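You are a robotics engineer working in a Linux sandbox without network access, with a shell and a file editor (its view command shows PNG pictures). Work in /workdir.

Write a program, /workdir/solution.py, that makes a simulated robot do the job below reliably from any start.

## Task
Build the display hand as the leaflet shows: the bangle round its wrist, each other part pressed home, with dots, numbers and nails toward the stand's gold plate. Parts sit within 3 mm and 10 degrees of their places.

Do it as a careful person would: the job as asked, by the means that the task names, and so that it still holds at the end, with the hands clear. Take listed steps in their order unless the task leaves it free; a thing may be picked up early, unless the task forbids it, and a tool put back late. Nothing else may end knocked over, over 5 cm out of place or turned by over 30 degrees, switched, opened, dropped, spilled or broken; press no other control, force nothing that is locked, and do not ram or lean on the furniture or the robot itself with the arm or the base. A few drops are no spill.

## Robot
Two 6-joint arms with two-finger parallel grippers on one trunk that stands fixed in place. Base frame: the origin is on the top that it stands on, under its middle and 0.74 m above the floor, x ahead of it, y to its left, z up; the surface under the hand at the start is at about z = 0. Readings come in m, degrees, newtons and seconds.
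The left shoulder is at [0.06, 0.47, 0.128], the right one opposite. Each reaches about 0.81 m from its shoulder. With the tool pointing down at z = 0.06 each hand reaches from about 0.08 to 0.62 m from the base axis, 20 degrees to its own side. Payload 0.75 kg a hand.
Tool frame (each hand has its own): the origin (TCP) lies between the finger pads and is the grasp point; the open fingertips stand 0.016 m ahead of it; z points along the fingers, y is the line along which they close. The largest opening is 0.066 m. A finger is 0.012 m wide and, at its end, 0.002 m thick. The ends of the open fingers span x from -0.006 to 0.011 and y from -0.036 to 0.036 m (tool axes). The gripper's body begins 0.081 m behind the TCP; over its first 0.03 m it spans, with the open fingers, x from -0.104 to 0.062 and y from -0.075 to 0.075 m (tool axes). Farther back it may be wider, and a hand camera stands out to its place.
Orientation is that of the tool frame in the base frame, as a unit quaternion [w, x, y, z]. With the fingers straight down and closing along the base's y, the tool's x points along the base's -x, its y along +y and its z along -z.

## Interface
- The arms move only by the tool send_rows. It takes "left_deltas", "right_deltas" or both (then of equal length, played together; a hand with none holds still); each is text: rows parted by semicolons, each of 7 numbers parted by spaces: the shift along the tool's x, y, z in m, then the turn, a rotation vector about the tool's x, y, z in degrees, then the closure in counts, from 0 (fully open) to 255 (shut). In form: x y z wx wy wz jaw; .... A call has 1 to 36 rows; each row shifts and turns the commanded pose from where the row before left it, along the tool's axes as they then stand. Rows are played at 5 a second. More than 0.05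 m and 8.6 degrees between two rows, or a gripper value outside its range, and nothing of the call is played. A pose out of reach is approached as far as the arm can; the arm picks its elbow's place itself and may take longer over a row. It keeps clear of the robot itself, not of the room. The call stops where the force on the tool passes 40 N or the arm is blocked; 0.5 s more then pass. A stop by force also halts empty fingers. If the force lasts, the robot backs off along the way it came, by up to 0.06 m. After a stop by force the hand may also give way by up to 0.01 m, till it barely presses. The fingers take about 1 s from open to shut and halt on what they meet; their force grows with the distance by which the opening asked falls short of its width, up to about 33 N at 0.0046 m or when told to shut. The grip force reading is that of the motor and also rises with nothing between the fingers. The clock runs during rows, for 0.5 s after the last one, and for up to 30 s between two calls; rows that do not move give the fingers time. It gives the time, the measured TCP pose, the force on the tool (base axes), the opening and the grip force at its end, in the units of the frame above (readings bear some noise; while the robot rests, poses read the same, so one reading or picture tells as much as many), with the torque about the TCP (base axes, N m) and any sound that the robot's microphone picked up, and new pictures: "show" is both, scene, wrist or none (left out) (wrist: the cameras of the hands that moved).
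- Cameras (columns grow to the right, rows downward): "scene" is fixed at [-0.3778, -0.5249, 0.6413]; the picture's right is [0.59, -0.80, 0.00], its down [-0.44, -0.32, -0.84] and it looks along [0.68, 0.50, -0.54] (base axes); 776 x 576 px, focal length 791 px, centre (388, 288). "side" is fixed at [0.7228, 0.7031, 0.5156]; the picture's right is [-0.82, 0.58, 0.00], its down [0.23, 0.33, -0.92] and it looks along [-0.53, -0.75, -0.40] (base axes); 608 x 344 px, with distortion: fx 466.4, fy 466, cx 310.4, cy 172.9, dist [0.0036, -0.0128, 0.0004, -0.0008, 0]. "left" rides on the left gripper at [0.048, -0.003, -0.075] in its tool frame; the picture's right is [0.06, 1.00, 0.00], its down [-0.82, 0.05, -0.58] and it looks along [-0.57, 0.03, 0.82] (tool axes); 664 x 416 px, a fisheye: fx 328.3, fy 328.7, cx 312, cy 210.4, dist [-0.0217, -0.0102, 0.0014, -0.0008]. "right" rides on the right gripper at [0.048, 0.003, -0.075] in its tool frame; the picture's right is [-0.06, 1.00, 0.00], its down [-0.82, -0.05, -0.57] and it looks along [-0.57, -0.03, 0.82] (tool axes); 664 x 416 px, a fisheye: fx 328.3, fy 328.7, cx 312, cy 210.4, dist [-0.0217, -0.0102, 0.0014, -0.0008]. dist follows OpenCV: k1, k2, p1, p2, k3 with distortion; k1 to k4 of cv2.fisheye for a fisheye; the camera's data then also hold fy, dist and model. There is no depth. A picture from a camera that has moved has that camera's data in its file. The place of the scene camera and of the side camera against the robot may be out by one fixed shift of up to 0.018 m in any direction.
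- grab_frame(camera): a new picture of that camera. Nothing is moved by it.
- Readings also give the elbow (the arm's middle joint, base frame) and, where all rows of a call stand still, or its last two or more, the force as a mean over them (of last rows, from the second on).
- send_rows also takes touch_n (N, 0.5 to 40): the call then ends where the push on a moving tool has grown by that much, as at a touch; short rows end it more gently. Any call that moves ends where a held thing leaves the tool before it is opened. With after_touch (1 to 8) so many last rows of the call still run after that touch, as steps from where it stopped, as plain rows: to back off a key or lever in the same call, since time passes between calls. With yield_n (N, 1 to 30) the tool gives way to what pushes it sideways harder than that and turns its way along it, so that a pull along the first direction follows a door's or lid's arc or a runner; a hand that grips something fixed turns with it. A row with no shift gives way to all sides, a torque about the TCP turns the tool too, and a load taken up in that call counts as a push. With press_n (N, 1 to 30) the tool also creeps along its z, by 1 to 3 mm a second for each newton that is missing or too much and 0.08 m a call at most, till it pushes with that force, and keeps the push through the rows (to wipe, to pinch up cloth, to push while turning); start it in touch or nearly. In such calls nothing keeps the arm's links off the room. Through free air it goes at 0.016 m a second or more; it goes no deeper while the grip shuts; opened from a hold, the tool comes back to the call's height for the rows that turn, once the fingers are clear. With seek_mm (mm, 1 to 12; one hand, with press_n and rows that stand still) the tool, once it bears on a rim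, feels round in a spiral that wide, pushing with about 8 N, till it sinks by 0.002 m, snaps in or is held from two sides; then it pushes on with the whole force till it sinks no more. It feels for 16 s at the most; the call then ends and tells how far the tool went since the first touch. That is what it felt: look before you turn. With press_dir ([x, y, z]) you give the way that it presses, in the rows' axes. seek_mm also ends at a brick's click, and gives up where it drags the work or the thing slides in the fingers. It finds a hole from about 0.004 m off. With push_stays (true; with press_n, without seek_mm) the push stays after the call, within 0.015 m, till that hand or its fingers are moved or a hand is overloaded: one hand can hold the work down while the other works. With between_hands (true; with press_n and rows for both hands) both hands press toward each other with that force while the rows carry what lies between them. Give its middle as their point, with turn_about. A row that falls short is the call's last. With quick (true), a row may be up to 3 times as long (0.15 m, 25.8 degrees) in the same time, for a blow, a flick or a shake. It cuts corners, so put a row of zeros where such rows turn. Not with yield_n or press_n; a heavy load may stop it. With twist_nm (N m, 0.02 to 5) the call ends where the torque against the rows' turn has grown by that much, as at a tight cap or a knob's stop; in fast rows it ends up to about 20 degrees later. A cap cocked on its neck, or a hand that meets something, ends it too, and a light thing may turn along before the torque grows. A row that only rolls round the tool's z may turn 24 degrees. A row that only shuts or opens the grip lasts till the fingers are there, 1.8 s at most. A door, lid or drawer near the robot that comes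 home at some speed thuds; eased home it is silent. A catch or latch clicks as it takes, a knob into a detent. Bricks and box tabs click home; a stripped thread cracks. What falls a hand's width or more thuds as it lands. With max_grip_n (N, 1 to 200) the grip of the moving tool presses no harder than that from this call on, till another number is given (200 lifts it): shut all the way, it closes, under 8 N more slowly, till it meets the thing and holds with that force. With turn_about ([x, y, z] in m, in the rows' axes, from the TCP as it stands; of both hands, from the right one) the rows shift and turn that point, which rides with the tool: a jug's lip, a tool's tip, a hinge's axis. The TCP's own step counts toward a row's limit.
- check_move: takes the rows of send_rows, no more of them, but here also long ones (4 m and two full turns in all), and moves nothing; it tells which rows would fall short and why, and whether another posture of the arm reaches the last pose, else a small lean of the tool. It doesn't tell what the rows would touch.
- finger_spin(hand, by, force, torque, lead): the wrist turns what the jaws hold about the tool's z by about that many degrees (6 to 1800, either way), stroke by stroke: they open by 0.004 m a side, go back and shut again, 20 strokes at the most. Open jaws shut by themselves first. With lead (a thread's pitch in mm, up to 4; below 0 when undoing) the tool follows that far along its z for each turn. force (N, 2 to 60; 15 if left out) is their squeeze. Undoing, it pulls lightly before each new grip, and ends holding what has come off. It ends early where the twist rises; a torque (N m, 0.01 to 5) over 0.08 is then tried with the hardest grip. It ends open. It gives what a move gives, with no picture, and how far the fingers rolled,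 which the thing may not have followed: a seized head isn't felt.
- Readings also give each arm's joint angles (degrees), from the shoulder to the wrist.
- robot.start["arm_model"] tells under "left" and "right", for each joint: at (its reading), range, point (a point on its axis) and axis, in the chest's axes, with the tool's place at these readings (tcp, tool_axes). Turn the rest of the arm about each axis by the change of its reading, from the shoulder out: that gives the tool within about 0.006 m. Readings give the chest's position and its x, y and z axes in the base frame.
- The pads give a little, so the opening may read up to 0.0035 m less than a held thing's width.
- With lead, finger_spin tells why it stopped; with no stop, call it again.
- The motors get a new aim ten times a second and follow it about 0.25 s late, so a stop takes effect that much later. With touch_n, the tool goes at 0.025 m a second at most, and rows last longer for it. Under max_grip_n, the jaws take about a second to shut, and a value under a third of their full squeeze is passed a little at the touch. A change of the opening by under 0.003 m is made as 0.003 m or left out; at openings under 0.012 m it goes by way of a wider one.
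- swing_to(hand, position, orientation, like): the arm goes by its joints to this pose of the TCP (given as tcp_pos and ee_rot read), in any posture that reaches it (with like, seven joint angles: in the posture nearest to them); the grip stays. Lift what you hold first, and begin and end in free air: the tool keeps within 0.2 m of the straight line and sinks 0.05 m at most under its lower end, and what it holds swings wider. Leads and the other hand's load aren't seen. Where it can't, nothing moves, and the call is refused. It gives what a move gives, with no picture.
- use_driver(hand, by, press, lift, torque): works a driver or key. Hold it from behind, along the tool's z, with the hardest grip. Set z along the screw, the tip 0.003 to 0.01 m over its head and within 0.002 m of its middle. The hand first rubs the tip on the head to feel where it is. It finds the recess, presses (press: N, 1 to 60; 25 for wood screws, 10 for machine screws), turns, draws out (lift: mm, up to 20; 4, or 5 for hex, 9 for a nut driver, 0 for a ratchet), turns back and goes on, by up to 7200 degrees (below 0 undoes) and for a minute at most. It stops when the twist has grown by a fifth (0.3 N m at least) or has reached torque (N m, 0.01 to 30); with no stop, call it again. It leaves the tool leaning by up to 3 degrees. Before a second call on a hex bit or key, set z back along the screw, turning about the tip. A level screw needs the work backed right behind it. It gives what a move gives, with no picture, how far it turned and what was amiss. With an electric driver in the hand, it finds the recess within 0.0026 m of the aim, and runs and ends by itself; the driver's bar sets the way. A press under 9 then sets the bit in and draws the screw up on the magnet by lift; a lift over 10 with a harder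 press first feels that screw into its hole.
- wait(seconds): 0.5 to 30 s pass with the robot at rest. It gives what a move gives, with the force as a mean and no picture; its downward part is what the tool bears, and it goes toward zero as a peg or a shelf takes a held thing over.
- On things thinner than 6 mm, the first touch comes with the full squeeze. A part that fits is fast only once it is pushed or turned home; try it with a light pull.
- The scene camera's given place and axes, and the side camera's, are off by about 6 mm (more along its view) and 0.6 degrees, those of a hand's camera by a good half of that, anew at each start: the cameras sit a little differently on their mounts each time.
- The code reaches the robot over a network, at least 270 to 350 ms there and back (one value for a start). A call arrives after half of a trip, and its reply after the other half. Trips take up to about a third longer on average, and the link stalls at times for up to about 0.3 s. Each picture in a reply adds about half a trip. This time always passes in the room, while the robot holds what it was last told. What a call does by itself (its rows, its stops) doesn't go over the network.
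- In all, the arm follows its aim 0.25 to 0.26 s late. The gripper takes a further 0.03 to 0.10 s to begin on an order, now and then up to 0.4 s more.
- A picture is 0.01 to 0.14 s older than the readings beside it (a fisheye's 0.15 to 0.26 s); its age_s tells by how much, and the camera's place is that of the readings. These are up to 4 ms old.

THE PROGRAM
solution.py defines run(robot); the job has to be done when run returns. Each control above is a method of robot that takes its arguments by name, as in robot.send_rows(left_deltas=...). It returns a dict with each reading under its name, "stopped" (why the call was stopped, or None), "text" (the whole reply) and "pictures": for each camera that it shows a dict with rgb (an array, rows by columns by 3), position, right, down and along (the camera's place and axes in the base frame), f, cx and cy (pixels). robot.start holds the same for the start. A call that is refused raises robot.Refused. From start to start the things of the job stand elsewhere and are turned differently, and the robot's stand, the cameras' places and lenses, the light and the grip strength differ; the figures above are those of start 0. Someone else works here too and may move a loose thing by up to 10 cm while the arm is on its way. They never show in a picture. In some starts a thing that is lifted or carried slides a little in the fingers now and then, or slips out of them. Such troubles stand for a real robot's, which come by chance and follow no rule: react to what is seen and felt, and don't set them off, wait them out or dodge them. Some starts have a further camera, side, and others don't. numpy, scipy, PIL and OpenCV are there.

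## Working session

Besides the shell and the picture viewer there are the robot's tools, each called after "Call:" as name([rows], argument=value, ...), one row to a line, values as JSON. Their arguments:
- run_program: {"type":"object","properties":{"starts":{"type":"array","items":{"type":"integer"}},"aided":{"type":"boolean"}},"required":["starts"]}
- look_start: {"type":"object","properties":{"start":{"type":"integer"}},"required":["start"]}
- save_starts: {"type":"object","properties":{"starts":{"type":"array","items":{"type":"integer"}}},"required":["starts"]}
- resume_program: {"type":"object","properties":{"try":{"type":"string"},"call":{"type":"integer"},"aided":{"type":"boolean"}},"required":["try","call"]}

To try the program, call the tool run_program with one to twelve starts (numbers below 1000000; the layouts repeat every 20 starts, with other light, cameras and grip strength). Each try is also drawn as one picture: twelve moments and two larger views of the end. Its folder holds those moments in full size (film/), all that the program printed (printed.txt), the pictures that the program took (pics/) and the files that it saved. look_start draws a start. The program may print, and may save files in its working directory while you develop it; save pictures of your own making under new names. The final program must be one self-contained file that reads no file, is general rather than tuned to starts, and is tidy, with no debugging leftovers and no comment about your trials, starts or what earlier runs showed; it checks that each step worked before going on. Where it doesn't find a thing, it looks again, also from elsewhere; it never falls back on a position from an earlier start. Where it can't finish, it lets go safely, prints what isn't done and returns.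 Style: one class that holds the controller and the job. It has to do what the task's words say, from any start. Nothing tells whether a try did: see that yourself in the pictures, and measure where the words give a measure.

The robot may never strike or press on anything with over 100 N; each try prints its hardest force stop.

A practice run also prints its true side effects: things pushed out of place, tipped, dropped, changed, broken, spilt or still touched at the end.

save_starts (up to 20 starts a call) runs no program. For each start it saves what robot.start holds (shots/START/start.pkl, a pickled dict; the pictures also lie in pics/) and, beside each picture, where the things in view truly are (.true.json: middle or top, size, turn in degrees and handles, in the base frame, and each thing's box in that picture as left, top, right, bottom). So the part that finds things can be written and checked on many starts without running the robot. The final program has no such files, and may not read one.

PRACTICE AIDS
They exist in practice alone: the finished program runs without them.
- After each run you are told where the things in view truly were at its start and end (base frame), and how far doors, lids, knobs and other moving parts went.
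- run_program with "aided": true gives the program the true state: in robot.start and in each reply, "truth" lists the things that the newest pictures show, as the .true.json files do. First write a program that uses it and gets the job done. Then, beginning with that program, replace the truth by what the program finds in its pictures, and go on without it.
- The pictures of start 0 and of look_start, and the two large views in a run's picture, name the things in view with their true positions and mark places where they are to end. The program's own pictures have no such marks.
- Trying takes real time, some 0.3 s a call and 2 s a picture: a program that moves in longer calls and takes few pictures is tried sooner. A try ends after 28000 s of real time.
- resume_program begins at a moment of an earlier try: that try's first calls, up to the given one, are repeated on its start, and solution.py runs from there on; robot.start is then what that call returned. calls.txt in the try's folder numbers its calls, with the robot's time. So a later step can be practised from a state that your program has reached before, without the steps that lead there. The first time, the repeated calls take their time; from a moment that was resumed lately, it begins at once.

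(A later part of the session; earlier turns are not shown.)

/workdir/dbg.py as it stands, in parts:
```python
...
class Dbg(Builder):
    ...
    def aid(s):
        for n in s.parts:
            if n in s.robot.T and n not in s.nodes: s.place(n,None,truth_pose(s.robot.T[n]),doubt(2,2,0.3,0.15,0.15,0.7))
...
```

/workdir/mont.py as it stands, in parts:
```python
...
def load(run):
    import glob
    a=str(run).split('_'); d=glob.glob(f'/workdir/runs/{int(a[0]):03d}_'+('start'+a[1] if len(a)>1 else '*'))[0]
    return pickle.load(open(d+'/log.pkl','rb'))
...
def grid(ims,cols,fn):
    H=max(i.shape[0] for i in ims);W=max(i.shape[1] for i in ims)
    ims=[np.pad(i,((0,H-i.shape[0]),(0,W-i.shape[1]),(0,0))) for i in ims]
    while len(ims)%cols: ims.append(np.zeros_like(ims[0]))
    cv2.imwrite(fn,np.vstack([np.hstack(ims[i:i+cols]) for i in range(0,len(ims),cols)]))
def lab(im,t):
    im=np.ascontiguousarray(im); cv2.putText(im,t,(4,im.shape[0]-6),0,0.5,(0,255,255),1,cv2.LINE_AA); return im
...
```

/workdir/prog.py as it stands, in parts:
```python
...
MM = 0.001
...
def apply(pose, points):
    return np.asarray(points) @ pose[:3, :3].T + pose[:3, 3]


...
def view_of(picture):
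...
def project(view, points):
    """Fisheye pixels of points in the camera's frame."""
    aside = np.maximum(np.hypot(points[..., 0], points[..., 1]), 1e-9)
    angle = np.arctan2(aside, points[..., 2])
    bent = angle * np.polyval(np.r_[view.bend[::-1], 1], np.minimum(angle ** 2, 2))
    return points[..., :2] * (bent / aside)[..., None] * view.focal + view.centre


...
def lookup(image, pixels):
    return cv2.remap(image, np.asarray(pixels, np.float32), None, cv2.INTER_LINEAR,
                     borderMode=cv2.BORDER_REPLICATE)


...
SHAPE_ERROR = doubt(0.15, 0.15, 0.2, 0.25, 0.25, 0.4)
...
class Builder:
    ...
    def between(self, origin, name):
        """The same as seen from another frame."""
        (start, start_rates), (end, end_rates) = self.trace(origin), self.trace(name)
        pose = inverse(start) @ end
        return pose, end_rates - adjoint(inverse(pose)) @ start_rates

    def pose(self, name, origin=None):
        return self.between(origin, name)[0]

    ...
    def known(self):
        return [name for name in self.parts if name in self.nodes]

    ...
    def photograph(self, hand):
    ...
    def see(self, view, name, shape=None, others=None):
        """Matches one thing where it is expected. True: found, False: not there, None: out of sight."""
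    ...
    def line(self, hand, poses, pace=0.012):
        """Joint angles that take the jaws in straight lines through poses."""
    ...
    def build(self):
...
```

View /workdir/start0/pics/000_scene.png

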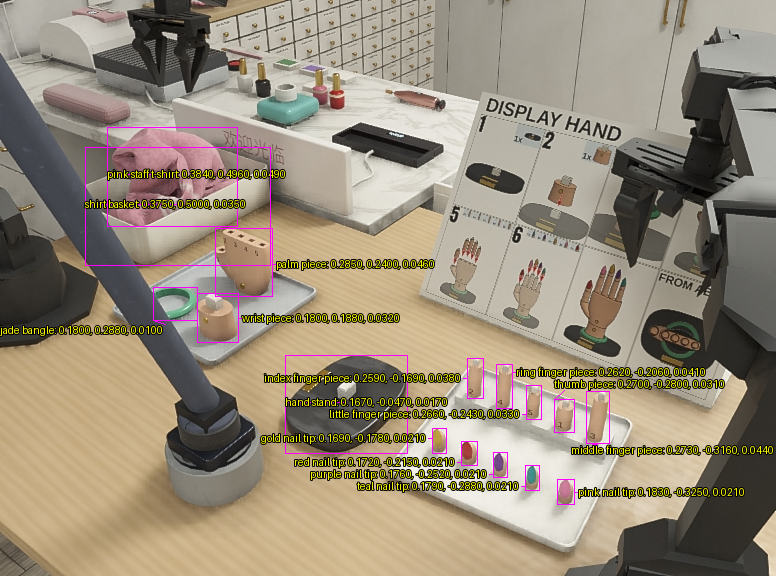

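```bash
cd /workdir && ls runs runs/007_start3 runs/007_start3/pics | head -120; cat runs/007_start3/printed.txt | cut -c1-200 | head -120; ls shots/0 shots/0/pics; cat om.py mont.py fake.py t7.py t8.py
```

```text
runs:
002_start3
003_start3
004_start3
005_start1
005_start14
005_start17
005_start9
006_start3
007_start3
007_start5

runs/007_start3:
calls.txt
film
film.png
log.pkl
o005.jpg
o007.jpg
o009.jpg
o015.jpg
o018.jpg
o032.jpg
o034.jpg
o040.jpg
o044.jpg
o051.jpg
o063.jpg
o065.jpg
o071.jpg
o077.jpg
o088.jpg
o091.jpg
o093.jpg
o095.jpg
o101.jpg
o105.jpg
o122.jpg
o124.jpg
o130.jpg
o134.jpg
o149.jpg
o151.jpg
o157.jpg
o160.jpg
o173.jpg
o175.jpg
o184.jpg
o191.jpg
o206.jpg
o208.jpg
o214.jpg
o219.jpg
o234.jpg
o236.jpg
o244.jpg
o250.jpg
o261.jpg
o263.jpg
o269.jpg
o276.jpg
o287.jpg
o289.jpg
o295.jpg
o302.jpg
o317.jpg
o319.jpg
o329.jpg
o333.jpg
o348.jpg
o350.jpg
o357.jpg
o360.jpg
o375.jpg
pics
printed.txt
solution.py

runs/007_start3/pics:
000_left.json
000_left.png
000_right.json
000_right.png
000_scene.json
000_scene.png
000_side.json
000_side.png
006_left.json
006_left.png
008_left.json
008_left.png
011_left.json
011_left.png
019_left.json
019_left.png
022_left.json
022_left.png
040_left.json
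040_left.png
043_left.json
043_left.png
051_left.json
051_left.png
055_left.json
055_left.png
064_left.json
064_left.png
079_left.json
079_left.png
082_left.json
082_left.png
090_left.json
090_left.png
097_left.json
097_left.png
109_left.json
109_left.png
113_right.json
113_right.png
115_right.json
[5] look sta 0.96/143/15.6 wri 0.92/134/1.4 ban 0.94/86/1.3 pal 0.80/204/0.2
[7] look sta 0.96/172/2.1 wri 0.92/85/0.3 pal 0.85/205/0.2 thu 0.77/24/2.5 lit 0.61/23/1.2 ind 0.82/32/0.4 rin 0.78/33/0.3 mid 0.71/27/0.4 midN 0.91/27/0.8
[7 13] ===== wrist
[7 13] plan wrist cost 2.19 spin 0.0 z [ 0.2  0.  -1. ] y [0. 1. 0.] q [ 76.9  32.4  68.6 -11.   79.3  83.2]
[9] look wri 0.88/218/0.3 pal 0.77/195/0.3
[11 21]   settle left jaws [-0.6 -0.1 -0.2] [ 0.1 -0.2  0.3] F [-0.5 -0.6  3.1]
[12 22] gripped 10.8 want 12.3 F [ 0.5 -1.1  3.3] [ 0.  -0.6  0.6  0.1 -0.1  0.3]
[13 24] lifted 10.8 F [-0.7 -0.6 -5.3]
[15] look sta 0.78/169/0.9 wri 0.72/187/0.9
[17 34]   settle wrist [-0.5 -0.4 -0.1] [ 0.  -0.   0.1] F [ 2.3 -7.6  0.6]
[18] look sta 0.74/173/0.1 wri 0.74/188/0.1
[19 35]   settle wrist [ 0.2  1.1 -2.9] [ 0.3 -0.1  0.1] F [-0.3  1.5  1.4]
[20 37]   settle wrist [-0.8  0.  -0.8] [0.1 0.2 0.1] F [-0.6  0.2 -3.6]
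[21 38]   settle wrist [-1.   0.3 -2.2] [ 0.2  0.2 -0. ] F [  2.2 -10.7  -0.4]
[22 39]   settle wrist [ 0.3  0.  -1.1] [ 0.2  0.1 -0. ] F [ 0.1 -1.1 -4.5]
[23 41]   press to 12.0 with 0 True [-0.1 -0.5 15.  -0.1 -0.3 -0. ] F [ 0.2 -0.7  8.8] w 10.8 
[24 42]   press to 9.0 with 0 True [-0.9 -0.2  8.5 -0.  -0.  -0.3] F [0.8 0.4 2.2] w 10.8 
[25 44]   press to 2.5 with 0 True [-0.7 -0.4  2.5 -0.1 -0.   0.1] F [ 0.3 -0.2  3.1] w 10.8 
[26 46]   press to -0.5 with 8 True [-0.7 -0.   1.4 -0.2  0.9  0.6] F [ 0.7 -1.8 17. ] w 10.8 
[27 47]   press to -0.5 with 16 True [-0.6  0.3  0.5 -0.5  1.4  0.7] F [ 2.   2.9 25.1] w 10.8 ['heard: snap']
[28 48]   press to -0.5 with 24 True [-1.6  0.1  0.3 -0.7  2.7  1.2] F [ 3.5  2.2 30.2] w 10.8 
[29 50]   press to 0.3 with 0 True [0.2 0.5 0.1 0.  0.1 0.3] F [-1.3  7.3  0.3] w 10.8 
[32] look sta 0.78/185/0.2 wri 0.82/216/0.9
[32 53] seated wrist [-0.3  0.1  0.4 -0.   0.8  0.8]
[32 53] TRUTH wrist [ 0.1  0.  -0.  -0.  -0.   1. ] tilt 0 stand [0.206, -0.018, 0.017] 3.0
[32 53] ===== bangle
[32 53] plan bangle cost 2.88 spin 0.0 z [ 0.2 -0.3 -0.9] y [ 0.   0.9 -0.3] q [ 74.4  13.6 100.8  -9.2  46.2  85.1]
[34] look ban 0.92/265/1.0 pal 0.79/63/0.1
[36 66]   settle left jaws [-0.2  0.  -0. ] [ 0.1  0.  -0.1] F [-3.9  3.3  1.2]
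[37 67] gripped 7.6 want 8.7 F [-2.2  2.1  3.6] [-0.7  1.1 -1.   0.  -0.5 -0.5]
[38 70] lifted 7.6 F [ 0.5 -0.4 -5.5]
[40] look sta 0.78/151/0.5 wri 0.66/197/0.4 ban 0.33/226/3.8
[42 81]   settle bangle [ 0.2  0.8 -1.5] [0.3 0.  0.2] F [ 0.1 -0.2  1.4]
[43 82]   settle bangle [-0.   0.2 -0.7] [0.  0.1 0.2] F [-0.1 -1.3 -4.7]
[44] look sta 0.78/152/0.1 wri 0.62/188/0.3 ban 0.31/226/3.9
[45 84]   settle bangle [ 0.6  0.1 -0.1] [0.2 0.  0.2] F [-0.6  0.5  1.4]
[46 85]   settle bangle [-0.1  0.4 -0.6] [0.1 0.1 0. ] F [ 2.7 -5.7 -1.2]
[47 87]   settle bangle [ 0.2 -0.7  0.9] [-0.1 -0.   0. ] F [ 0.3 -1.1 -4.4]
[48 88]   settle bangle [ 0.1 -0.4  0.2] [-0.2 -0.   0. ] F [ 2.6 -7.  -0.7]
[49 89]   settle bangle [-0.  -0.2 -0.2] [-0.1 -0.   0. ] F [-2.2  4.7 -0.7]
[50 91]   settle bangle [ 0.5 -0.1  0.6] [ 0.1 -0.1  0.1] F [0.6 0.3 2.2]
[51] look sta 0.76/127/0.4 wri 0.56/161/0.2 ban 0.31/226/3.3
[52 93]   settle bangle [ 0.6 -0.5  0.2] [ 0.1 -0.1  0.1] F [ 0.2 -1.4  1.8]
[53 94]   settle bangle [-0.5  0.4 -1.9] [ 0.1  0.  -0.3] F [ 1.4 -7.9 -2. ]
[54 95]   settle bangle [-1.  -0.   0.2] [-0.1  0.1 -0.2] F [ 0.2 -1.3 -5.1]
[55 96]   settle bangle [-0.2 -0.1  1.4] [-0.2  0.1  0. ] F [-1.7  5.7 -0.9]
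[56 98]   settle bangle [ 0.  -2.2  1.6] [-0.5 -0.  -0.1] F [-0.2  2.6  0.6]
[57 100]   press to 25.0 with 0 True [ 0.3  1.6 23.8  0.1 -0.1 -0. ] F [ 0.3 -0.5  2.7] w 7.6 
[58 102]   press to 12.0 with 0 True [ 0.2  1.7 10.7  0.3 -0.1 -0.1] F [ 0.4 -1.   2.5] w 7.6 
[59 104]   press to 5.0 with 0 True [-0.8  1.7  3.1  0.3  0.1 -0.1] F [0.  0.7 1.9] w 7.6 
[60 105]   press to 1.0 with 0 True [-0.4  0.9  0.5  0.2  0.1 -0. ] F [-1.2  1.2  7.6] w 7.6 
[63] look sta 0.97/153/0.2 wri 0.65/170/0.1 ban 0.67/178/1.6
[63 110] seated bangle [ 0.9 -0.9 -0.9 -2.1  0.1  0.1]
[63 110] TRUTH bangle [ 1.1 -0.  -0.  -0.  -0.   4. ] tilt 0 stand [0.206, -0.018, 0.017] 3.0
[63 110] ===== palm
[63 110] plan palm cost 0.98 spin 0.0 z [ 0.  0. -1.] y [0. 1. 0.] q [72.4 33.1 53.9 -0.3 94.9 76.6]
[65] look pal 0.70/366/0.5
[67 121]   settle left jaws [ 0.2  0.4 -0.4] [ 0. -0. -0.] F [0.9 0.2 2.7]
[68 122] gripped 23.0 want 24.0 F [ 1.2 -1.3  2.6] [ 0.4  0.3  0.7 -0.1 -0.1 -0. ]
[69 124] lifted 23.0 F [ 0.3 -0.4 -5.7]
[71] look sta 0.96/142/0.3 ban 0.78/66/0.3 pal 0.63/405/1.2
[73 134]   settle palm [ 0.1  0.9 -2.8] [0.4 0.  0.3] F [  3.2 -12.    1.8]
[74 135]   settle palm [-0.5  0.7 -2.8] [0.4 0.2 0.3] F [ 0.8 -2.2 -4.7]
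[75 137]   settle palm [ 1.  -0.7 -0.7] [ 0.  -0.2  0.2] F [ 1.2 -4.4 -3.1]
[76 138]   settle palm [-0.5 -0.  -0.9] [ 0.   0.2 -0.3] F [  4.4 -14.4   1.6]
[77] look sta 0.97/145/0.3 ban 0.78/78/0.4 pal 0.63/408/0.1
[78 140]   settle palm [ 0.  -0.3  0.6] [-0.1  0.1 -0.2] F [  4.3 -13.1   2.5]
[79 141]   press to 12.0 with 0 True [ 0.4  0.  11.7 -0.1 -0.1  0.4] F [  4.8 -13.3   1.6] w 23.0 
[80 143]   press to 5.7 with 0 True [ 0.3 -0.6  6.9 -0.2 -0.1  0.3] F [ 1.9 -0.9  3. ] w 23.0 
[81 145]   press to 0.9 with 0 True [-0.  -0.2  1.5 -0.1  0.   0.3] F [ 0.8 -2.1  4.3] w 23.0 
[82 146]   press to -0.5 with 8 True [-0.5 -0.5  0.9 -0.1 -0.2  0.1] F [ 1.4 -5.  17.7] w 23.0 
[83 147]   press to -0.5 with 16 True [-0.4 -0.3  0.  -0.2 -0.4 -0. ] F [-1.5 -1.7 23.9] w 23.0 ['heard: snap']
[84 148]   press to -0.5 with 24 True [-0.5 -0.4  0.1 -0.1 -0.4 -0. ] F [-5.1  9.  22.8] w 23.0 
[85 150]   press to 0.1 with 0 True [-1.1 -0.6  0.  -0.2  0.  -0. ] F [-0.6  2.7 -1.5] w 23.0 
[88] look sta 0.95/154/0.4 ban 0.88/102/1.0 pal 0.60/453/0.4
[88 153] seated palm [-0.  -0.2 -0.1 -0.  -0.6  0.1]
[88 153] TRUTH palm [-0.4  0.5 -0.6  0.1 -0.9  0.3] tilt 0 stand [0.206, -0.018, 0.017] 3.0
[91] look sta 0.89/156/15.4 wri 0.40/63/0.3 ban 0.86/88/0.9 pal 0.70/137/0.2 thu 0.88/36/2.2 lit 0.79/37/0.5 ind 0.84/45/0.5 rin 0.83/48/0.3 mid 0.79/52/0.9 thuN 0.64/36/0.4 litN 0.76/25/0.8 indN 0.96
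[93] look sta 0.87/159/1.1 wri 0.15/62/0.2 ban 0.73/106/0.6 pal 0.70/221/0.4 thu 0.81/36/0.8 lit 0.77/35/0.1 ind 0.86/43/0.3 rin 0.87/46/0.3 thuN 0.81/37/0.3 midN 0.93/37/0.3
[93 163] ===== thumb
[93 163] plan thumb cost 0.81 spin 0.0 z [ 0.  0. -1.] y [0. 1. 0.] q [77.1 20.9 74.3  1.1 86.8 72. ]
[95] look thu 0.84/79/1.6 lit 0.82/79/0.9 mid 0.75/107/0.2 thuN 0.75/18/0.7 litN 0.92/49/0.8 indN 0.86/19/0.2 rinN 0.89/51/0.6
[97 175]   settle right jaws [-0.6 -0.3 -0.6] [0.  0.  0.3] F [1.1 0.8 2.7]
[98 177] gripped 17.3 want 17.44 F [1.7 1.4 2.7] [-0.2 -0.4  0.8  0.   0.   0.3]
[99 179] lifted 17.3 F [-0.2  0.5 -5. ]
[101] look sta 0.77/137/0.9 ban 0.79/64/0.3 pal 0.62/230/0.7 thu 0.52/76/1.3
[103 190]   settle thumb [-1.6  0.  -2.2] [-0.2  0.2  0.2] F [1.3 1.6 2.7]
[104 191]   settle thumb [ 0.1 -0.8 -1.2] [-0.3 -0.2  0.1] F [ 0.3  1.6 -3.7]
[105] look sta 0.82/134/0.3 ban 0.68/45/0.5 pal 0.65/313/0.3 thu 0.40/71/0.5
[106 193]   settle thumb [ 0.9  0.1 -0.1] [ 0.  -0.1 -0.1] F [0.9 9.6 1.6]
[107 195]   settle thumb [ 0.2 -1.  -0.8] [-0.1  0.1 -0.2] F [3.  8.1 1. ]
[108 196]   settle thumb [ 0.4 -1.2  0.4] [-0.2  0.1  0.1] F [-1.4 -7.7 -3.1]
[109 197]   settle thumb [-0.1  0.8 -0.4] [ 0.2 -0.  -0. ] F [0.6 2.2 2.8]
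[110 198]   settle thumb [-0.1  0.6 -0.5] [ 0.1 -0.  -0.1] F [-2.1 -7.9 -2.9]
[111 200]   press to 7.0 with 0 True [ 0.   0.6 11.3  0.2  0.2  0.1] F [ 0.4  2.4 11.1] w 17.3 
[112 202]   press to 5.3 with 0 True [ 0.1  0.6 11.3  0.4 -0.2 -0. ] F [ 1.5  1.6 14.2] w 17.3 
[113 203]   press to 5.3 with 0 True [ 0.2  0.6 11.3  0.4 -0.2 -0. ] F [-0.6 -0.7 11.2] w 17.3 
[114 205]   press to 5.3 with 8 True [ 0.1  0.5 11.3  0.6 -0.2 -0. ] F [ 0.8  3.2 19.7] w 17.3 
[115 207]   press to 5.3 with 16 True [-0.8 -1.   1.2 -0.4  0.2 -0. ] F [ 0.   2.8 16.5] w 17.3 ['heard: snap']
[116 208]   press to -0.5 with 24 True [-0.8 -0.9  1.1  0.   0.1 -0. ] F [ 1.3 11.4 21.8] w 17.3 
[117 209]   press to -0.5 with 30 True [-0.8 -0.7  1.   0.1 -0.   0.1] F [-2.4 -1.6 31.3] w 17.3 
[118 210]   press to -0.5 with 30 True [-0.9 -0.6  0.9  0.1 -0.   0.2] F [-1.9 -0.8 30.9] w 17.3 
[119 212]   press to 0.9 with 0 True [-0.9 -0.5  1.  -0.2  0.2  0.1] F [-1.7 -4.9  2.9] w 17.3 
[122] look sta 0.83/136/0.5 wri 0.48/14/0.1 ban 0.66/66/0.4 pal 0.62/349/0.1 thu 0.41/85/1.2
[122 216] seated thumb [0. 0. 0. 0. 0. 0.]
[122 216] TRUTH thumb [-0.4  0.  -0.2 -0.1 -0.4  0.1] tilt 0 stand [0.206, -0.018, 0.017] 3.0
[122 216] ===== little
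[122 216] plan little cost 0.67 spin 0.0 z [ 0.  0. -1.] y [-0.9  0.5  0. ] q [67.4 28.2 54.7  1.4 98.9  2.4]
[124] look lit 0.84/59/0.4 ind 0.83/78/0.3 rin 0.84/80/0.3 litN 0.96/25/0.5 indN 0.96/43/0.1
[126 225]   settle right jaws [0.2 0.2 0.6] [-0.2 -0.1 -0.1] F [ 0.6 -0.5  2.5]
[127 226] gripped 12.6 want 13.32 F [0.7 0.1 1.6] [-0.1  0.2 -0.4 -0.2 -0.1 -0.1]
[128 228] lifted 12.6 F [-0.8 -0.4 -4.1]
[130] look sta 0.90/102/1.1 wri 0.57/34/0.5 ban 0.85/73/0.2 pal 0.67/268/0.3 thu 0.77/35/1.3 lit 0.62/58/1.3
[132 239]   settle little [-1.6  0.6 -2. ] [-0.1  0.4 -0. ] F [ 5.3 13.9  3.7]
[133 240]   settle little [ 0.1  0.4 -1.2] [ 0.1 -0.2 -0. ] F [ 5.  12.7  4.3]
[134] look sta 0.96/74/0.5 wri 0.64/37/0.5 ban 0.73/56/0.2 pal 0.65/278/0.2 thu 0.76/33/0.1 lit 0.55/58/0.2
[135 242]   settle little [-0.5 -0.7 -0.8] [-0.1  0.1  0. ] F [ 4.7 13.1  3.9]
[136 243]   settle little [ 0.8  0.  -1.7] [-0.4 -0.1 -0.2] F [-4.4 -9.1 -3.8]
[137 244]   settle little [ 0.6  0.  -0.7] [-0.2 -0.1 -0.2] F [ 5.4 12.8  3.6]
[138 246]   settle little [ 0.5 -0.5 -0.4] [-0.2 -0.1 -0.2] F [ 4.4 11.2  3.1]
shots/0:
pics
start.pkl

shots/0/pics:
000_left.json
000_left.png
000_left.true.json
000_right.json
000_right.png
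000_right.true.json
000_scene.json
000_scene.png
000_scene.true.json
000_side.json
000_side.png
000_side.true.json
import sys,glob; from mont import *
a=sys.argv[1].split('_'); d=f'runs/{int(a[0]):03d}_start{a[1]}'
box=[int(v) for v in sys.argv[3].split(',')] if len(sys.argv)>3 else [170,0,470,260]
ims=[lab(cv2.imread(f'{d}/o{int(n):03d}.jpg')[2*box[1]:2*box[3],2*box[0]:2*box[2]],n) for n in sys.argv[2].split(',')]
grid(ims,3 if len(ims)>4 else 2,'v/m.png')
import sys,pickle,cv2,numpy as np
def load(run):
    import glob
    a=str(run).split('_'); d=glob.glob(f'/workdir/runs/{int(a[0]):03d}_'+('start'+a[1] if len(a)>1 else '*'))[0]
    return pickle.load(open(d+'/log.pkl','rb'))
def pics(run):
    out=[]
    for i,r in enumerate(load(run)):
        for c,p in r.get('pictures',{}).items():
            out.append((i,c,p,r))
    return out
def grid(ims,cols,fn):
    H=max(i.shape[0] for i in ims);W=max(i.shape[1] for i in ims)
    ims=[np.pad(i,((0,H-i.shape[0]),(0,W-i.shape[1]),(0,0))) for i in ims]
    while len(ims)%cols: ims.append(np.zeros_like(ims[0]))
    cv2.imwrite(fn,np.vstack([np.hstack(ims[i:i+cols]) for i in range(0,len(ims),cols)]))
def lab(im,t):
    im=np.ascontiguousarray(im); cv2.putText(im,t,(4,im.shape[0]-6),0,0.5,(0,255,255),1,cv2.LINE_AA); return im
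if __name__=='__main__':
    P=pics(sys.argv[1]); a,b=int(sys.argv[2]),int(sys.argv[3])
    grid([lab(p['rgb'][:,:,::-1].copy(),f"{i} {c} {r['tag']}") for i,c,p,r in P if a<=i<=b],3,'/workdir/v/m.png')
# kinematic stand-in for the robot: checks planning and rows without the simulator
import sys,pickle,json,glob,time
from dbg import *
class Fake:
    class Refused(Exception): pass
    def __init__(s,n):
        s.start=pickle.load(open(f'/workdir/shots/{n}/start.pkl','rb')); s.t=0; s.ch={h:chain_of(s.start,h) for h in('left','right')}
        s.q={h:s.ch[h].rest.copy() for h in s.ch}; s.qc={h:s.q[h].copy() for h in s.ch}; s.w={h:0.066 for h in s.ch}; s.calls=0
        T={}
        for f in glob.glob(f'/workdir/shots/{n}/pics/*.true.json'):
            for t in json.load(open(f))['things']: T[t['name']]=t
        s.start['truth']=list(T.values())
    def reply(s):
        r=dict(time=s.t,stopped=None,text=''); s.calls+=1
        for h in s.ch:
            T=s.ch[h].shoulder@forward(s.ch[h],s.q[h])[0]
            r.update({h+'_tcp_pos':T[:3,3].round(4),h+'_ee_rot':np.roll(Rotation.from_matrix(T[:3,:3]).as_quat(),1).round(3),h+'_joint angles':np.insert(s.q[h]/DEG,2,0).round(1),h+'_width':s.w[h],h+'_wrist_force':[0,0,0]})
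        return r
    def follow(s,h): s.q[h]=np.clip(s.q[h],s.qc[h]-LAG_RISING*1.1,s.qc[h]-LAG_FALLING*1.1)
    def swing_to(s,hand,position,orientation,like):
        s.qc[hand]=np.array(like)[JOINTS]*DEG; s.follow(hand); s.t+=1.5; return s.reply()
    def send_rows(s,**k):
        for h in s.ch:
            for row in k.get(h+'_deltas','').split(';') if h+'_deltas' in k else []:
                v=np.array(row.split(),float); assert np.linalg.norm(v[:3])<=0.05 and np.linalg.norm(v[3:6])<=8.6
                s.qc[h]=backward(s.ch[h],moved(forward(s.ch[h],s.qc[h])[0],v[:6]*[1,1,1,DEG,DEG,DEG]),s.qc[h]); s.follow(h); s.t+=0.2
                s.w[h]=max(0.066*(1-v[6]/255),s.b.parts[s.b.now].width if v[6]==255 else 0)
        s.t+=0.9; return s.reply()
class Blind(Dbg):
    def look(s,hand,names): return {n:True for n in names}
    def fit(s,hand,name): s.now=name; Builder.fit(s,hand,name)
    def note(s,*a):
        if a[0]=='plan' and len(sys.argv)>2: print(*a)
for n in eval(sys.argv[1]):
    rb=Fake(n); b=rb.b=Blind(rb); b.aid(); t=time.time()
    if len(b.known())<14: print(n,'missing',set(b.parts)-set(b.known())); continue
    try: b.build(); print(n,'ok','sim %.0f s'%rb.t,rb.calls,'calls cpu %.0f'%(time.time()-t))
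    except Setback as e: print(n,'FAIL',b.now,e,traceback.extract_tb(e.__traceback__)[-2].name)
import sys,time; from prog import *; import prog
from mont import load,grid,lab; from mdl0 import NAMES
from dbg import truth_poses,overlay
np.set_printoptions(precision=2,suppress=True,linewidth=200)
log=load(sys.argv[1])
class Fake:
    start=log[0]
    def grab_frame(s,camera): return s.r
rb=Fake(); b=Builder(rb)
T=truth_poses(log)
for n,p in T.items(): b.place(n,None,p,doubt(2,2,0.3,0.15,0.15,2))
fits=[]; m0=prog.match
def m(view,shape,prior,spread,others):
    f=m0(view,shape,prior,spread,others); fits.append((shape,prior,f,others)); return f
prog.match=m; ims=[]
for i,r in enumerate(log[1:],1):
    for h in('left','right'):
        if h in r.get('pictures',{}):
            rb.r=r; b.take_in(h,r); t=time.time(); fits.clear(); v=b.photograph(h); out=' jaws %.2f'%fits[0][2].quality
            for n in b.known():
                b.see(v,n); s,p,f,_=fits[-1]
                if f: out+=' %s %.2f/%d/%.1f'%(n[:3]+n[-4:-3]*('nail' in n),f.quality,f.count,np.linalg.norm(project(v,p[:3,3])-project(v,f.pose[:3,3])))
            print(i,h,r['tag'],'%.1fs'%(time.time()-t),out)
            ims.append(lab(overlay(v,r['pictures'][h]['rgb'],fits,1),f'{i}'))
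for n in T: print(n,step_to(T[n],b.pose(n))/([MM]*3+[DEG]*3))
for h in b.arms: print(b.arms[h].bias/DEG,*[step_to(a,b.nodes[h+' '+k].pose)/([MM]*3+[DEG]*3) for k,a in(('base',b.arms[h].chain.shoulder),('camera',b.arms[h].mount),('jaws',np.eye(4)))])
grid([ims[k] for k in(0,3,5,10,12,19,24,25,33) if k<len(ims)],3,'v/m.png')
import sys,pickle; from dbg import *
np.set_printoptions(precision=2,suppress=True,linewidth=200,formatter={'float':lambda x:'%6.2f'%x})
def joint_log(run):
    a=run.split('_'); L=pickle.load(open(f'/workdir/runs/{int(a[0]):03d}_start{a[1]}/log.pkl','rb')); st=L[0][2]
    ch={h:chain_of(st,h) for h in('left','right')}; qc={}; q={h:ch[h].rest for h in ch}; out=[]
    for i,(k,arg,r) in enumerate(L[1:],1):
        if k not in('swing_to','send_rows'): continue
        h=arg.get('hand') or ('left' if 'left_deltas' in arg else 'right'); seq=[qc.get(h,q[h])]
        if k=='swing_to': seq.append(np.array(arg['like'])[JOINTS]*DEG)
        else:
            for row in arg[h+'_deltas'].split(';'):
                v=np.array(row.split(),float); seq.append(backward(ch[h],moved(forward(ch[h],seq[-1])[0],v[:6]*[1,1,1,DEG,DEG,DEG]),seq[-1]))
        q1=backward(ch[h],inverse(ch[h].shoulder)@tool_reading(r,h),np.array(r[h+'_joint angles'])[JOINTS]*DEG)
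        out.append(Record(i=i,h=h,seq=np.array(seq)/DEG,q0=q[h]/DEG,q1=q1/DEG,r=r,k=k)); q[h]=q1; qc[h]=q1 if r['stopped'] else seq[-1]
    return out,L
if __name__=='__main__':
    out,L=joint_log(sys.argv[1]); print([k for k in L[27][2]])
    for o in out:
        if int(sys.argv[2])<=o.i<=int(sys.argv[3]): print(o.i,'%2d'%(len(o.seq)-1),'dqc',o.seq[-1]-o.seq[0],'dq',o.q1-o.q0,'lag',o.seq[-1]-o.q1)
```

```bash
cd /workdir && python3 - <<'E'
import pickle,cv2,numpy as np
from mont import *
ims=[]
for run,idx in (('007_start3',(5,7,91,93)),('007_start5',(5,7))):
    L=pickle.load(open(f'runs/{run}/log.pkl','rb'))
    for i in idx:
        for c,p in L[i][2]['pictures'].items(): ims.append(lab(p['rgb'][:,:,::-1].copy(),f'{run} {i} {c}'))
grid(ims,2,'v/m.png')
E
cat runs/007_start5/printed.txt | cut -c1-220 | tail -32; cat runs/007_start5/calls.txt | tail -8 | cut -c1-200
```

```text
[29 58]   press to -0.5 with 8 True [-0.1  0.4  1.5 -0.1 -0.2 -0.1] F [-0.6 -2.2 13.8] w 10.7 
[30 60]   press to -0.5 with 16 True [-0.  -0.3  0.5 -0.6 -0.4 -0.4] F [ 0.8 -5.7 19.6] w 10.7 ['heard: snap']
[31 61]   press to -0.5 with 24 True [ 0.2 -0.6  0.4 -1.  -0.5 -0.6] F [ 0.5 -7.2 28.1] w 10.7 
[32 62]   press to 0.4 with 0 True [-0.4 -0.2  0.4 -0.2  0.  -0.4] F [-3.1  7.3 -1.2] w 10.7 
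[35] look sta 0.98/198/0.6 wri 0.82/229/0.8
[35 65] seated wrist [ 0.2 -0.1  0.7  0.1 -0.6  0. ]
[35 65] TRUTH wrist [ 0.  -0.9 -0.   0.   0.   0. ] tilt 0 stand [0.254, -0.001, 0.017] 79.0
[35 65] ===== bangle
[35 65] plan bangle cost 6.51 spin 3.141592653589793 z [-0.3 -0.3 -0.9] y [-0.  -0.9  0.3] q [ 74.8  13.9 100.9 -14.2  41.3 -24.2]
[37] look ban 0.78/312/0.7 pal 0.82/168/0.7
[39 75]   settle left jaws [ 0.  -0.1  0.2] [ 0.2 -0.1 -0.2] F [ 0.3 -0.2  3.1]
[40 76] gripped 7.8 want 8.7 F [ 0.9 -0.8  5. ] [ 0.3  0.5 -0.1 -0.1 -0.2 -0.1]
[41 78] lifted 7.8 F [ 0.2  0.3 -6.3]
Traceback (most recent call last):
  File "/workdir/dbg.py", line 68, in dev_run
    try: b.aid(); b.build()
                  ~~~~~~~^^
  File "/workdir/prog.py", line 1096, in build
    self.fit("left", name)
    ~~~~~~~~^^^^^^^^^^^^^^
  File "/workdir/dbg.py", line 61, in fit
    s.note('=====',name); super().fit(hand,name)
                          ~~~~~~~~~~~^^^^^^^^^^^
  File "/workdir/prog.py", line 1077, in fit
    self.bring(hand, name)
    ~~~~~~~~~~^^^^^^^^^^^^
  File "/workdir/prog.py", line 1027, in bring
    self.travel(hand, self.pose(part.host) @ entry @ self.pose(jaws, name))
    ~~~~~~~~~~~^^^^^^^^^^^^^^^^^^^^^^^^^^^^^^^^^^^^^^^^^^^^^^^^^^^^^^^^^^^^
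  File "/workdir/prog.py", line 929, in travel
    raise Setback("the hand met something")
prog.Setback: the hand met something
35 65.7 s grab_frame
36 70.9 s send_rows
37 71.3 s grab_frame
38 73.6 s send_rows
39 74.9 s send_rows
40 76.2 s send_rows
41 78.2 s send_rows
42 81.1 s send_rows
```

View /workdir/v/m.png

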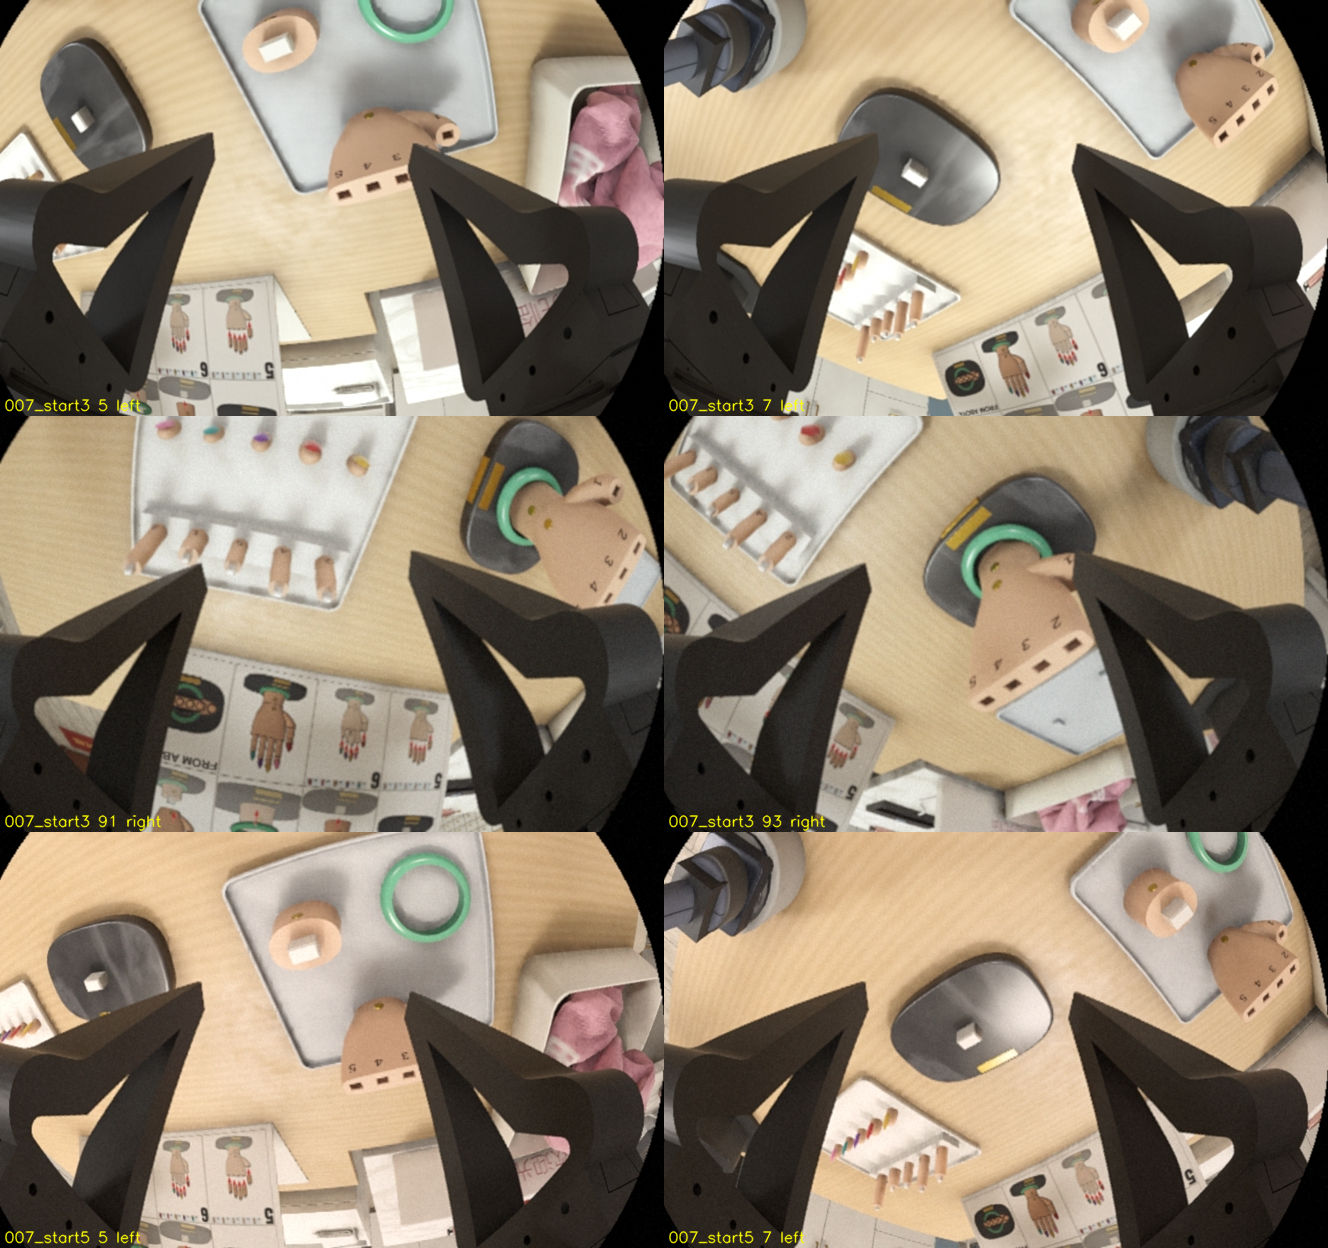

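```bash
cd /workdir && python3 t8.py 7_3 42 60 | cut -c1-175; python3 t8.py 7_3 102 115 | cut -c1-175; python3 t8.py 7_3 152 170 | cut -c1-175
```

```text
['stopped', 'text', 'time', 'left_tcp_pos', 'left_ee_rot', 'left_wrist_force', 'left_torque', 'left_width', 'left_finger_force', 'left_joint angles', 'left_elbow', 'right_tcp_
42  3 dqc [ -0.25   2.30   2.14  -0.85  -2.43   0.82] dq [ -0.00   0.75   1.57  -0.96  -2.45   0.98] lag [ -0.19  -0.28  -0.16  -0.07  -0.22  -0.06]
43  2 dqc [ -0.01  -1.59  -0.72   0.20  -0.08  -0.20] dq [ -0.03  -0.06  -0.01   0.21  -0.15  -0.14] lag [ -0.17  -1.81  -0.86  -0.08  -0.15  -0.12]
45  2 dqc [  0.03   1.67   0.96  -0.12  -0.44   0.06] dq [  0.00   0.22   0.03  -0.21  -0.14   0.15] lag [ -0.15  -0.35   0.07   0.01  -0.45  -0.21]
46  2 dqc [  0.24  -1.55   0.14   0.05  -0.20  -0.10] dq [ -0.01  -0.08   0.25   0.17  -0.28  -0.19] lag [  0.10  -1.82  -0.05  -0.11  -0.37  -0.12]
47  2 dqc [  0.02  -0.02  -0.85  -0.10  -0.01   0.20] dq [  0.06  -0.00  -0.24  -0.14   0.11   0.12] lag [  0.07  -1.83  -0.66  -0.08  -0.49  -0.04]
48  2 dqc [ -0.25  -0.01   0.82   0.04   0.00  -0.17] dq [ -0.01  -0.04   0.26  -0.01  -0.32   0.04] lag [ -0.17  -1.81  -0.10  -0.03  -0.16  -0.24]
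49  2 dqc [ -0.01   1.51  -0.68   0.04   0.28  -0.07] dq [  0.02   0.04  -0.02  -0.03   0.10   0.03] lag [ -0.20  -0.34  -0.76   0.04   0.03  -0.34]
50  4 dqc [ -0.01   1.33   2.15  -0.53  -2.96   0.85] dq [ -0.01   1.34   1.30  -0.64  -2.49   0.74] lag [ -0.20  -0.35   0.09   0.15  -0.44  -0.24]
52  2 dqc [ -0.02   0.32   0.47  -0.10  -0.85   0.11] dq [ -0.03   0.45   0.24  -0.13  -0.69   0.16] lag [ -0.20  -0.48   0.31   0.17  -0.60  -0.28]
53  2 dqc [ -0.01  -1.47   0.19   0.11  -0.16  -0.13] dq [ -0.05  -0.02   0.45   0.35  -0.44  -0.56] lag [ -0.16  -1.93   0.05  -0.07  -0.32   0.14]
54  2 dqc [  0.28  -0.08  -0.97  -0.05   0.53   0.05] dq [  0.07  -0.23  -0.01   0.01   0.01   0.17] lag [  0.04  -1.78  -0.92  -0.12   0.20   0.02]
55  2 dqc [ -0.27   1.46  -0.12  -0.14   0.14   0.19] dq [ -0.06  -0.05  -0.18   0.02   0.24   0.13] lag [ -0.17  -0.27  -0.86  -0.28   0.10   0.08]
56  2 dqc [  0.25   0.12   0.01  -0.15  -0.52   0.10] dq [  0.04   0.18  -0.16  -0.11  -0.37   0.03] lag [  0.04  -0.34  -0.70  -0.32  -0.04   0.16]
57  7 dqc [ -0.25   1.16   2.01  -0.52  -1.95   0.66] dq [ -0.05   1.05   1.63  -0.81  -2.09   0.82] lag [ -0.15  -0.22  -0.31  -0.04   0.09  -0.00]
58  6 dqc [  0.01   1.26   0.95  -0.51  -2.17   0.63] dq [  0.01   1.38   0.70  -0.50  -1.80   0.52] lag [ -0.15  -0.34  -0.07  -0.04  -0.27   0.11]
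59  4 dqc [ -0.01   0.71   0.46  -0.30  -1.15   0.37] dq [  0.02   0.75   0.50   0.03  -1.21   0.18] lag [ -0.17  -0.38  -0.10  -0.37  -0.22   0.29]
60  3 dqc [ -0.03   0.42   0.25  -0.18  -0.66   0.21] dq [ -0.03   0.37   0.06  -0.12  -0.52   0.24] lag [ -0.17  -0.33   0.09  -0.43  -0.35   0.26]
['stopped', 'text', 'time', 'left_tcp_pos', 'left_ee_rot', 'left_wrist_force', 'left_torque', 'left_width', 'left_finger_force', 'left_joint angles', 'left_elbow', 'right_tcp_
102  2 dqc [  0.31  -2.67   3.33  -1.11  -2.85   0.53] dq [  0.19  -1.03   2.36  -0.66  -2.35   0.80] lag [  0.31  -1.97   0.06  -0.15  -0.22   0.22]
103  7 dqc [  0.12   1.35   9.51   0.55  -9.88  -0.53] dq [  0.30  -0.17   9.67   0.27 -10.02  -0.17] lag [  0.14  -0.44  -0.10   0.13  -0.08  -0.14]
104  2 dqc [ -0.40  -1.50  -0.98  -0.47   0.46   0.52] dq [ -0.05  -0.10  -0.04  -0.36   0.16   0.11] lag [ -0.22  -1.84  -1.04   0.03   0.22   0.27]
106  2 dqc [ -0.06  -0.07   1.36   0.42  -1.01  -0.52] dq [ -0.17  -0.05   0.32   0.23  -0.69  -0.09] lag [ -0.11  -1.87  -0.00   0.22  -0.10  -0.15]
107  2 dqc [  0.37  -0.04   0.04   0.03   0.01   0.45] dq [  0.02  -0.11   0.31   0.08  -0.06   0.13] lag [  0.24  -1.79  -0.27   0.18  -0.04   0.17]
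108  2 dqc [  0.04   1.46  -0.99  -0.25   0.34  -0.43] dq [ -0.01   0.04  -0.29  -0.03   0.36  -0.24] lag [  0.30  -0.36  -0.96  -0.04  -0.06  -0.03]
109  2 dqc [  0.05   0.02   0.81  -0.00  -0.34   0.36] dq [  0.10  -0.00   0.16   0.01  -0.63   0.21] lag [  0.25  -0.34  -0.31  -0.05   0.22   0.12]
110  2 dqc [ -0.41   0.02  -0.78  -0.01   0.13  -0.26] dq [  0.01   0.04  -0.04  -0.03   0.11   0.01] lag [ -0.17  -0.37  -1.05  -0.03   0.24  -0.16]
111  4 dqc [ -0.02   0.16   1.69   0.23  -1.06  -0.05] dq [ -0.13   0.02   0.31   0.25  -0.37  -0.28] lag [ -0.05  -0.22   0.34  -0.05  -0.45   0.08]
112  4 dqc [  0.42   0.04   0.26  -0.22  -0.30   0.27] dq [  0.14  -0.17   0.25  -0.30  -0.29   0.29] lag [  0.22  -0.01   0.34   0.03  -0.46   0.06]
113  4 dqc [ -0.42  -0.00  -0.00   0.22   0.00  -0.27] dq [ -0.01   0.00  -0.01   0.00   0.00  -0.01] lag [ -0.18  -0.02   0.35   0.25  -0.46  -0.20]
114  4 dqc [  0.00   0.79   0.61  -0.09   0.04  -0.00] dq [ -0.02  -0.20   0.32   0.06  -0.34  -0.03] lag [ -0.16   0.97   0.63   0.10  -0.08  -0.17]
115  4 dqc [  0.00   0.79   0.62  -0.17   0.03  -0.00] dq [  0.03   0.84   0.65   0.07  -0.40   0.01] lag [ -0.19   0.93   0.61  -0.13   0.35  -0.19]
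['stopped', 'text', 'time', 'left_tcp_pos', 'left_ee_rot', 'left_wrist_force', 'left_torque', 'left_width', 'left_finger_force', 'left_joint angles', 'left_elbow', 'right_tcp_
152  6 dqc [  0.36   4.00   2.88  -0.21  -5.06  -0.26] dq [  0.02   2.93   2.44  -0.00  -4.54  -0.43] lag [  0.18  -0.43   0.25  -0.14  -0.36   0.14]
153  2 dqc [  0.04   0.01   0.49  -0.06  -0.67   0.25] dq [ -0.05  -0.07   0.52   0.06  -0.70  -0.09] lag [  0.27  -0.35   0.22  -0.26  -0.33   0.48]
154  1 dqc [  0.00   0.00   0.00   0.00   0.00   0.00] dq [  0.01   0.03   0.24   0.00  -0.26   0.00] lag [  0.26  -0.37  -0.02  -0.26  -0.06   0.48]
155  5 dqc [ -0.01  -3.01  -3.07  -0.02   4.06  -0.13] dq [  0.10  -1.72  -2.18  -0.14   3.83   0.36] lag [  0.15  -1.66  -0.91  -0.14   0.17  -0.01]
156 25 dqc [ 28.20  11.89 -41.79   0.23  30.90 -65.97] dq [ 28.16  10.57 -41.68   0.02  31.18 -66.18] lag [  0.19  -0.34  -1.02   0.07  -0.11   0.20]
158  2 dqc [  0.74  -1.60   1.76  -1.84  -0.40   0.66] dq [  0.74  -0.14   1.11  -1.78  -0.72   0.62] lag [  0.19  -1.79  -0.37  -0.00   0.22   0.24]
159  2 dqc [ -0.36  -0.40   2.37   0.31  -2.22   0.09] dq [ -0.07  -0.08   1.76   0.42  -1.69   0.07] lag [ -0.10  -2.11   0.25  -0.11  -0.32   0.26]
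161  2 dqc [  0.42  -0.32   0.89  -0.23  -0.85   0.20] dq [  0.14  -0.50   1.08  -0.39  -1.14   0.51] lag [  0.18  -1.93   0.06   0.04  -0.02  -0.05]
162  2 dqc [ -0.32   1.64  -1.10   0.01   0.34  -0.22] dq [  0.01  -0.03   0.05   0.00  -0.02   0.01] lag [ -0.15  -0.25  -1.08   0.05   0.33  -0.28]
163  2 dqc [ -0.02   0.07  -0.07   0.08   0.13  -0.22] dq [ -0.02   0.49  -0.74   0.06   0.76  -0.66] lag [ -0.16  -0.67  -0.41   0.07  -0.29   0.16]
164  4 dqc [ -0.01  -1.78   2.55   0.04  -1.66   0.25] dq [  0.01  -0.54   2.20   0.06  -1.98   0.18] lag [ -0.17  -1.91  -0.06   0.04   0.03   0.23]
165  4 dqc [  0.00  -0.08   1.34  -0.00  -1.26   0.03] dq [ -0.03  -0.17   1.14   0.09  -1.04  -0.02] lag [ -0.14  -1.82   0.14  -0.05  -0.19   0.28]
166  2 dqc [  0.01   1.39   0.23  -0.03  -0.22   0.00] dq [  0.08  -0.12   0.22  -0.12  -0.29   0.40] lag [ -0.21  -0.31   0.15   0.04  -0.12  -0.11]
167  2 dqc [ -0.01   0.81   0.59   0.28  -0.05   0.02] dq [  0.02   0.10  -0.11  -0.03   0.17   0.02] lag [ -0.24   0.40   0.85   0.34  -0.35  -0.11]
168  2 dqc [  0.00   0.81   0.60   0.23  -0.05   0.00] dq [ -0.03  -0.01   0.03   0.09  -0.09  -0.03] lag [ -0.21   1.21   1.42   0.48  -0.31  -0.08]
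169  2 dqc [  0.00   0.81   0.60   0.18  -0.05   0.00] dq [ -0.23  -0.06   0.31   0.31  -0.19  -0.21] lag [  0.02   2.08   1.70   0.35  -0.18   0.13]
170  2 dqc [  0.33  -2.41  -2.65  -0.68   0.29  -0.03] dq [  0.07   0.11  -0.19  -0.19   0.21   0.06] lag [  0.28  -0.44  -0.76  -0.15  -0.10   0.04]
```

```bash
cd /workdir && cp prog.py prog007.py && cat > replay.py <<'E'
# replays a logged try through the program and stores, for every picture, what was expected and fitted
import sys,pickle,io,contextlib
from dbg import *
a=sys.argv[1].split('_'); d=f'runs/{int(a[0]):03d}_start{a[1]}'
L=pickle.load(open(d+'/log.pkl','rb'))
class Rp:
    class Refused(Exception): pass
    start=L[0][2]; i=0
    def __getattr__(s,k):
        def f(**a):
            s.i+=1; assert L[s.i][0]==k,(s.i,k,L[s.i][0]); return L[s.i][2]
        return f
looks=[]
class D(Dbg):
    def look(s,hand,names):
        v=s.photograph(hand); rec=dict(i=len(s.robot.log)-1,hand=hand,load=s.arms[hand].load,width=s.arms[hand].width,hidden=v.hidden,prior={},names=names); out={}
        for n in names:
            p,r=s.between(v.camera,n); rec['prior'][n]=(p,r@s.cov@r.T+SHAPE_ERROR); out[n]=s.see(v,n)
        rec['post']={n:s.pose(n,v.camera) for n in s.known()+[hand+' jaws']}; rec['cam']=s.pose(v.camera); looks.append(rec); return out
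b=D(Rp(),save=False); b.aid()
with contextlib.redirect_stdout(io.StringIO()):
    try: b.build()
    except Exception as e: print(e,file=sys.stderr)
pickle.dump(looks,open(d+'/looks.pkl','wb')); print(len(looks))
E
time python3 replay.py 7_3; python3 replay.py 7_5
cat > unwrap.py <<'E'
import pickle; from dbg import *; from mont import grid,lab
d='runs/007_start3'; L=pickle.load(open(d+'/log.pkl','rb')); K={k['i']:k for k in pickle.load(open(d+'/looks.pkl','rb'))}
def pic(i): return list(L[i][2]['pictures'].values())[0]
def unwrap(i,name,a,b,h):
    v=view_of(pic(i)); P=K[i]['post'][name]; ang=np.linspace(-np.pi,np.pi,360); z=np.arange(h,-2,-0.2)
    pts=np.stack(np.broadcast_arrays(a*np.sin(ang)[None],-b*np.cos(ang)[None],z[:,None]),-1)*MM
    im=lookup(pic(i)['rgb'],project(v,apply(P,pts)))[:,:,::-1].copy()
    for zz in range(0,int(h),10): cv2.line(im,(0,int((h-zz)*5)),(12,int((h-zz)*5)),(255,0,0),1)
    return lab(im,f'{i} {name}')
if __name__=='__main__':
    ims=[unwrap(7,'wrist',26,19.5,42),unwrap(93,'wrist',26,19.5,42),unwrap(95,'thumb',9,9,42),unwrap(95,'little',6.9,6.9,42),unwrap(95,'middle',8.1,8.1,60),unwrap(124,'index',7.8,7.8,60),unwrap(124,'ring',7.6,7.6,60),unwrap(124,'little',6.9,6.9,60)]
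    grid(ims,4,'v/m.png')
E
python3 unwrap.py
```

```text
57
7
real	0m17.427s
user	0m27.500s
sys	0m0.164s
the hand met something
```

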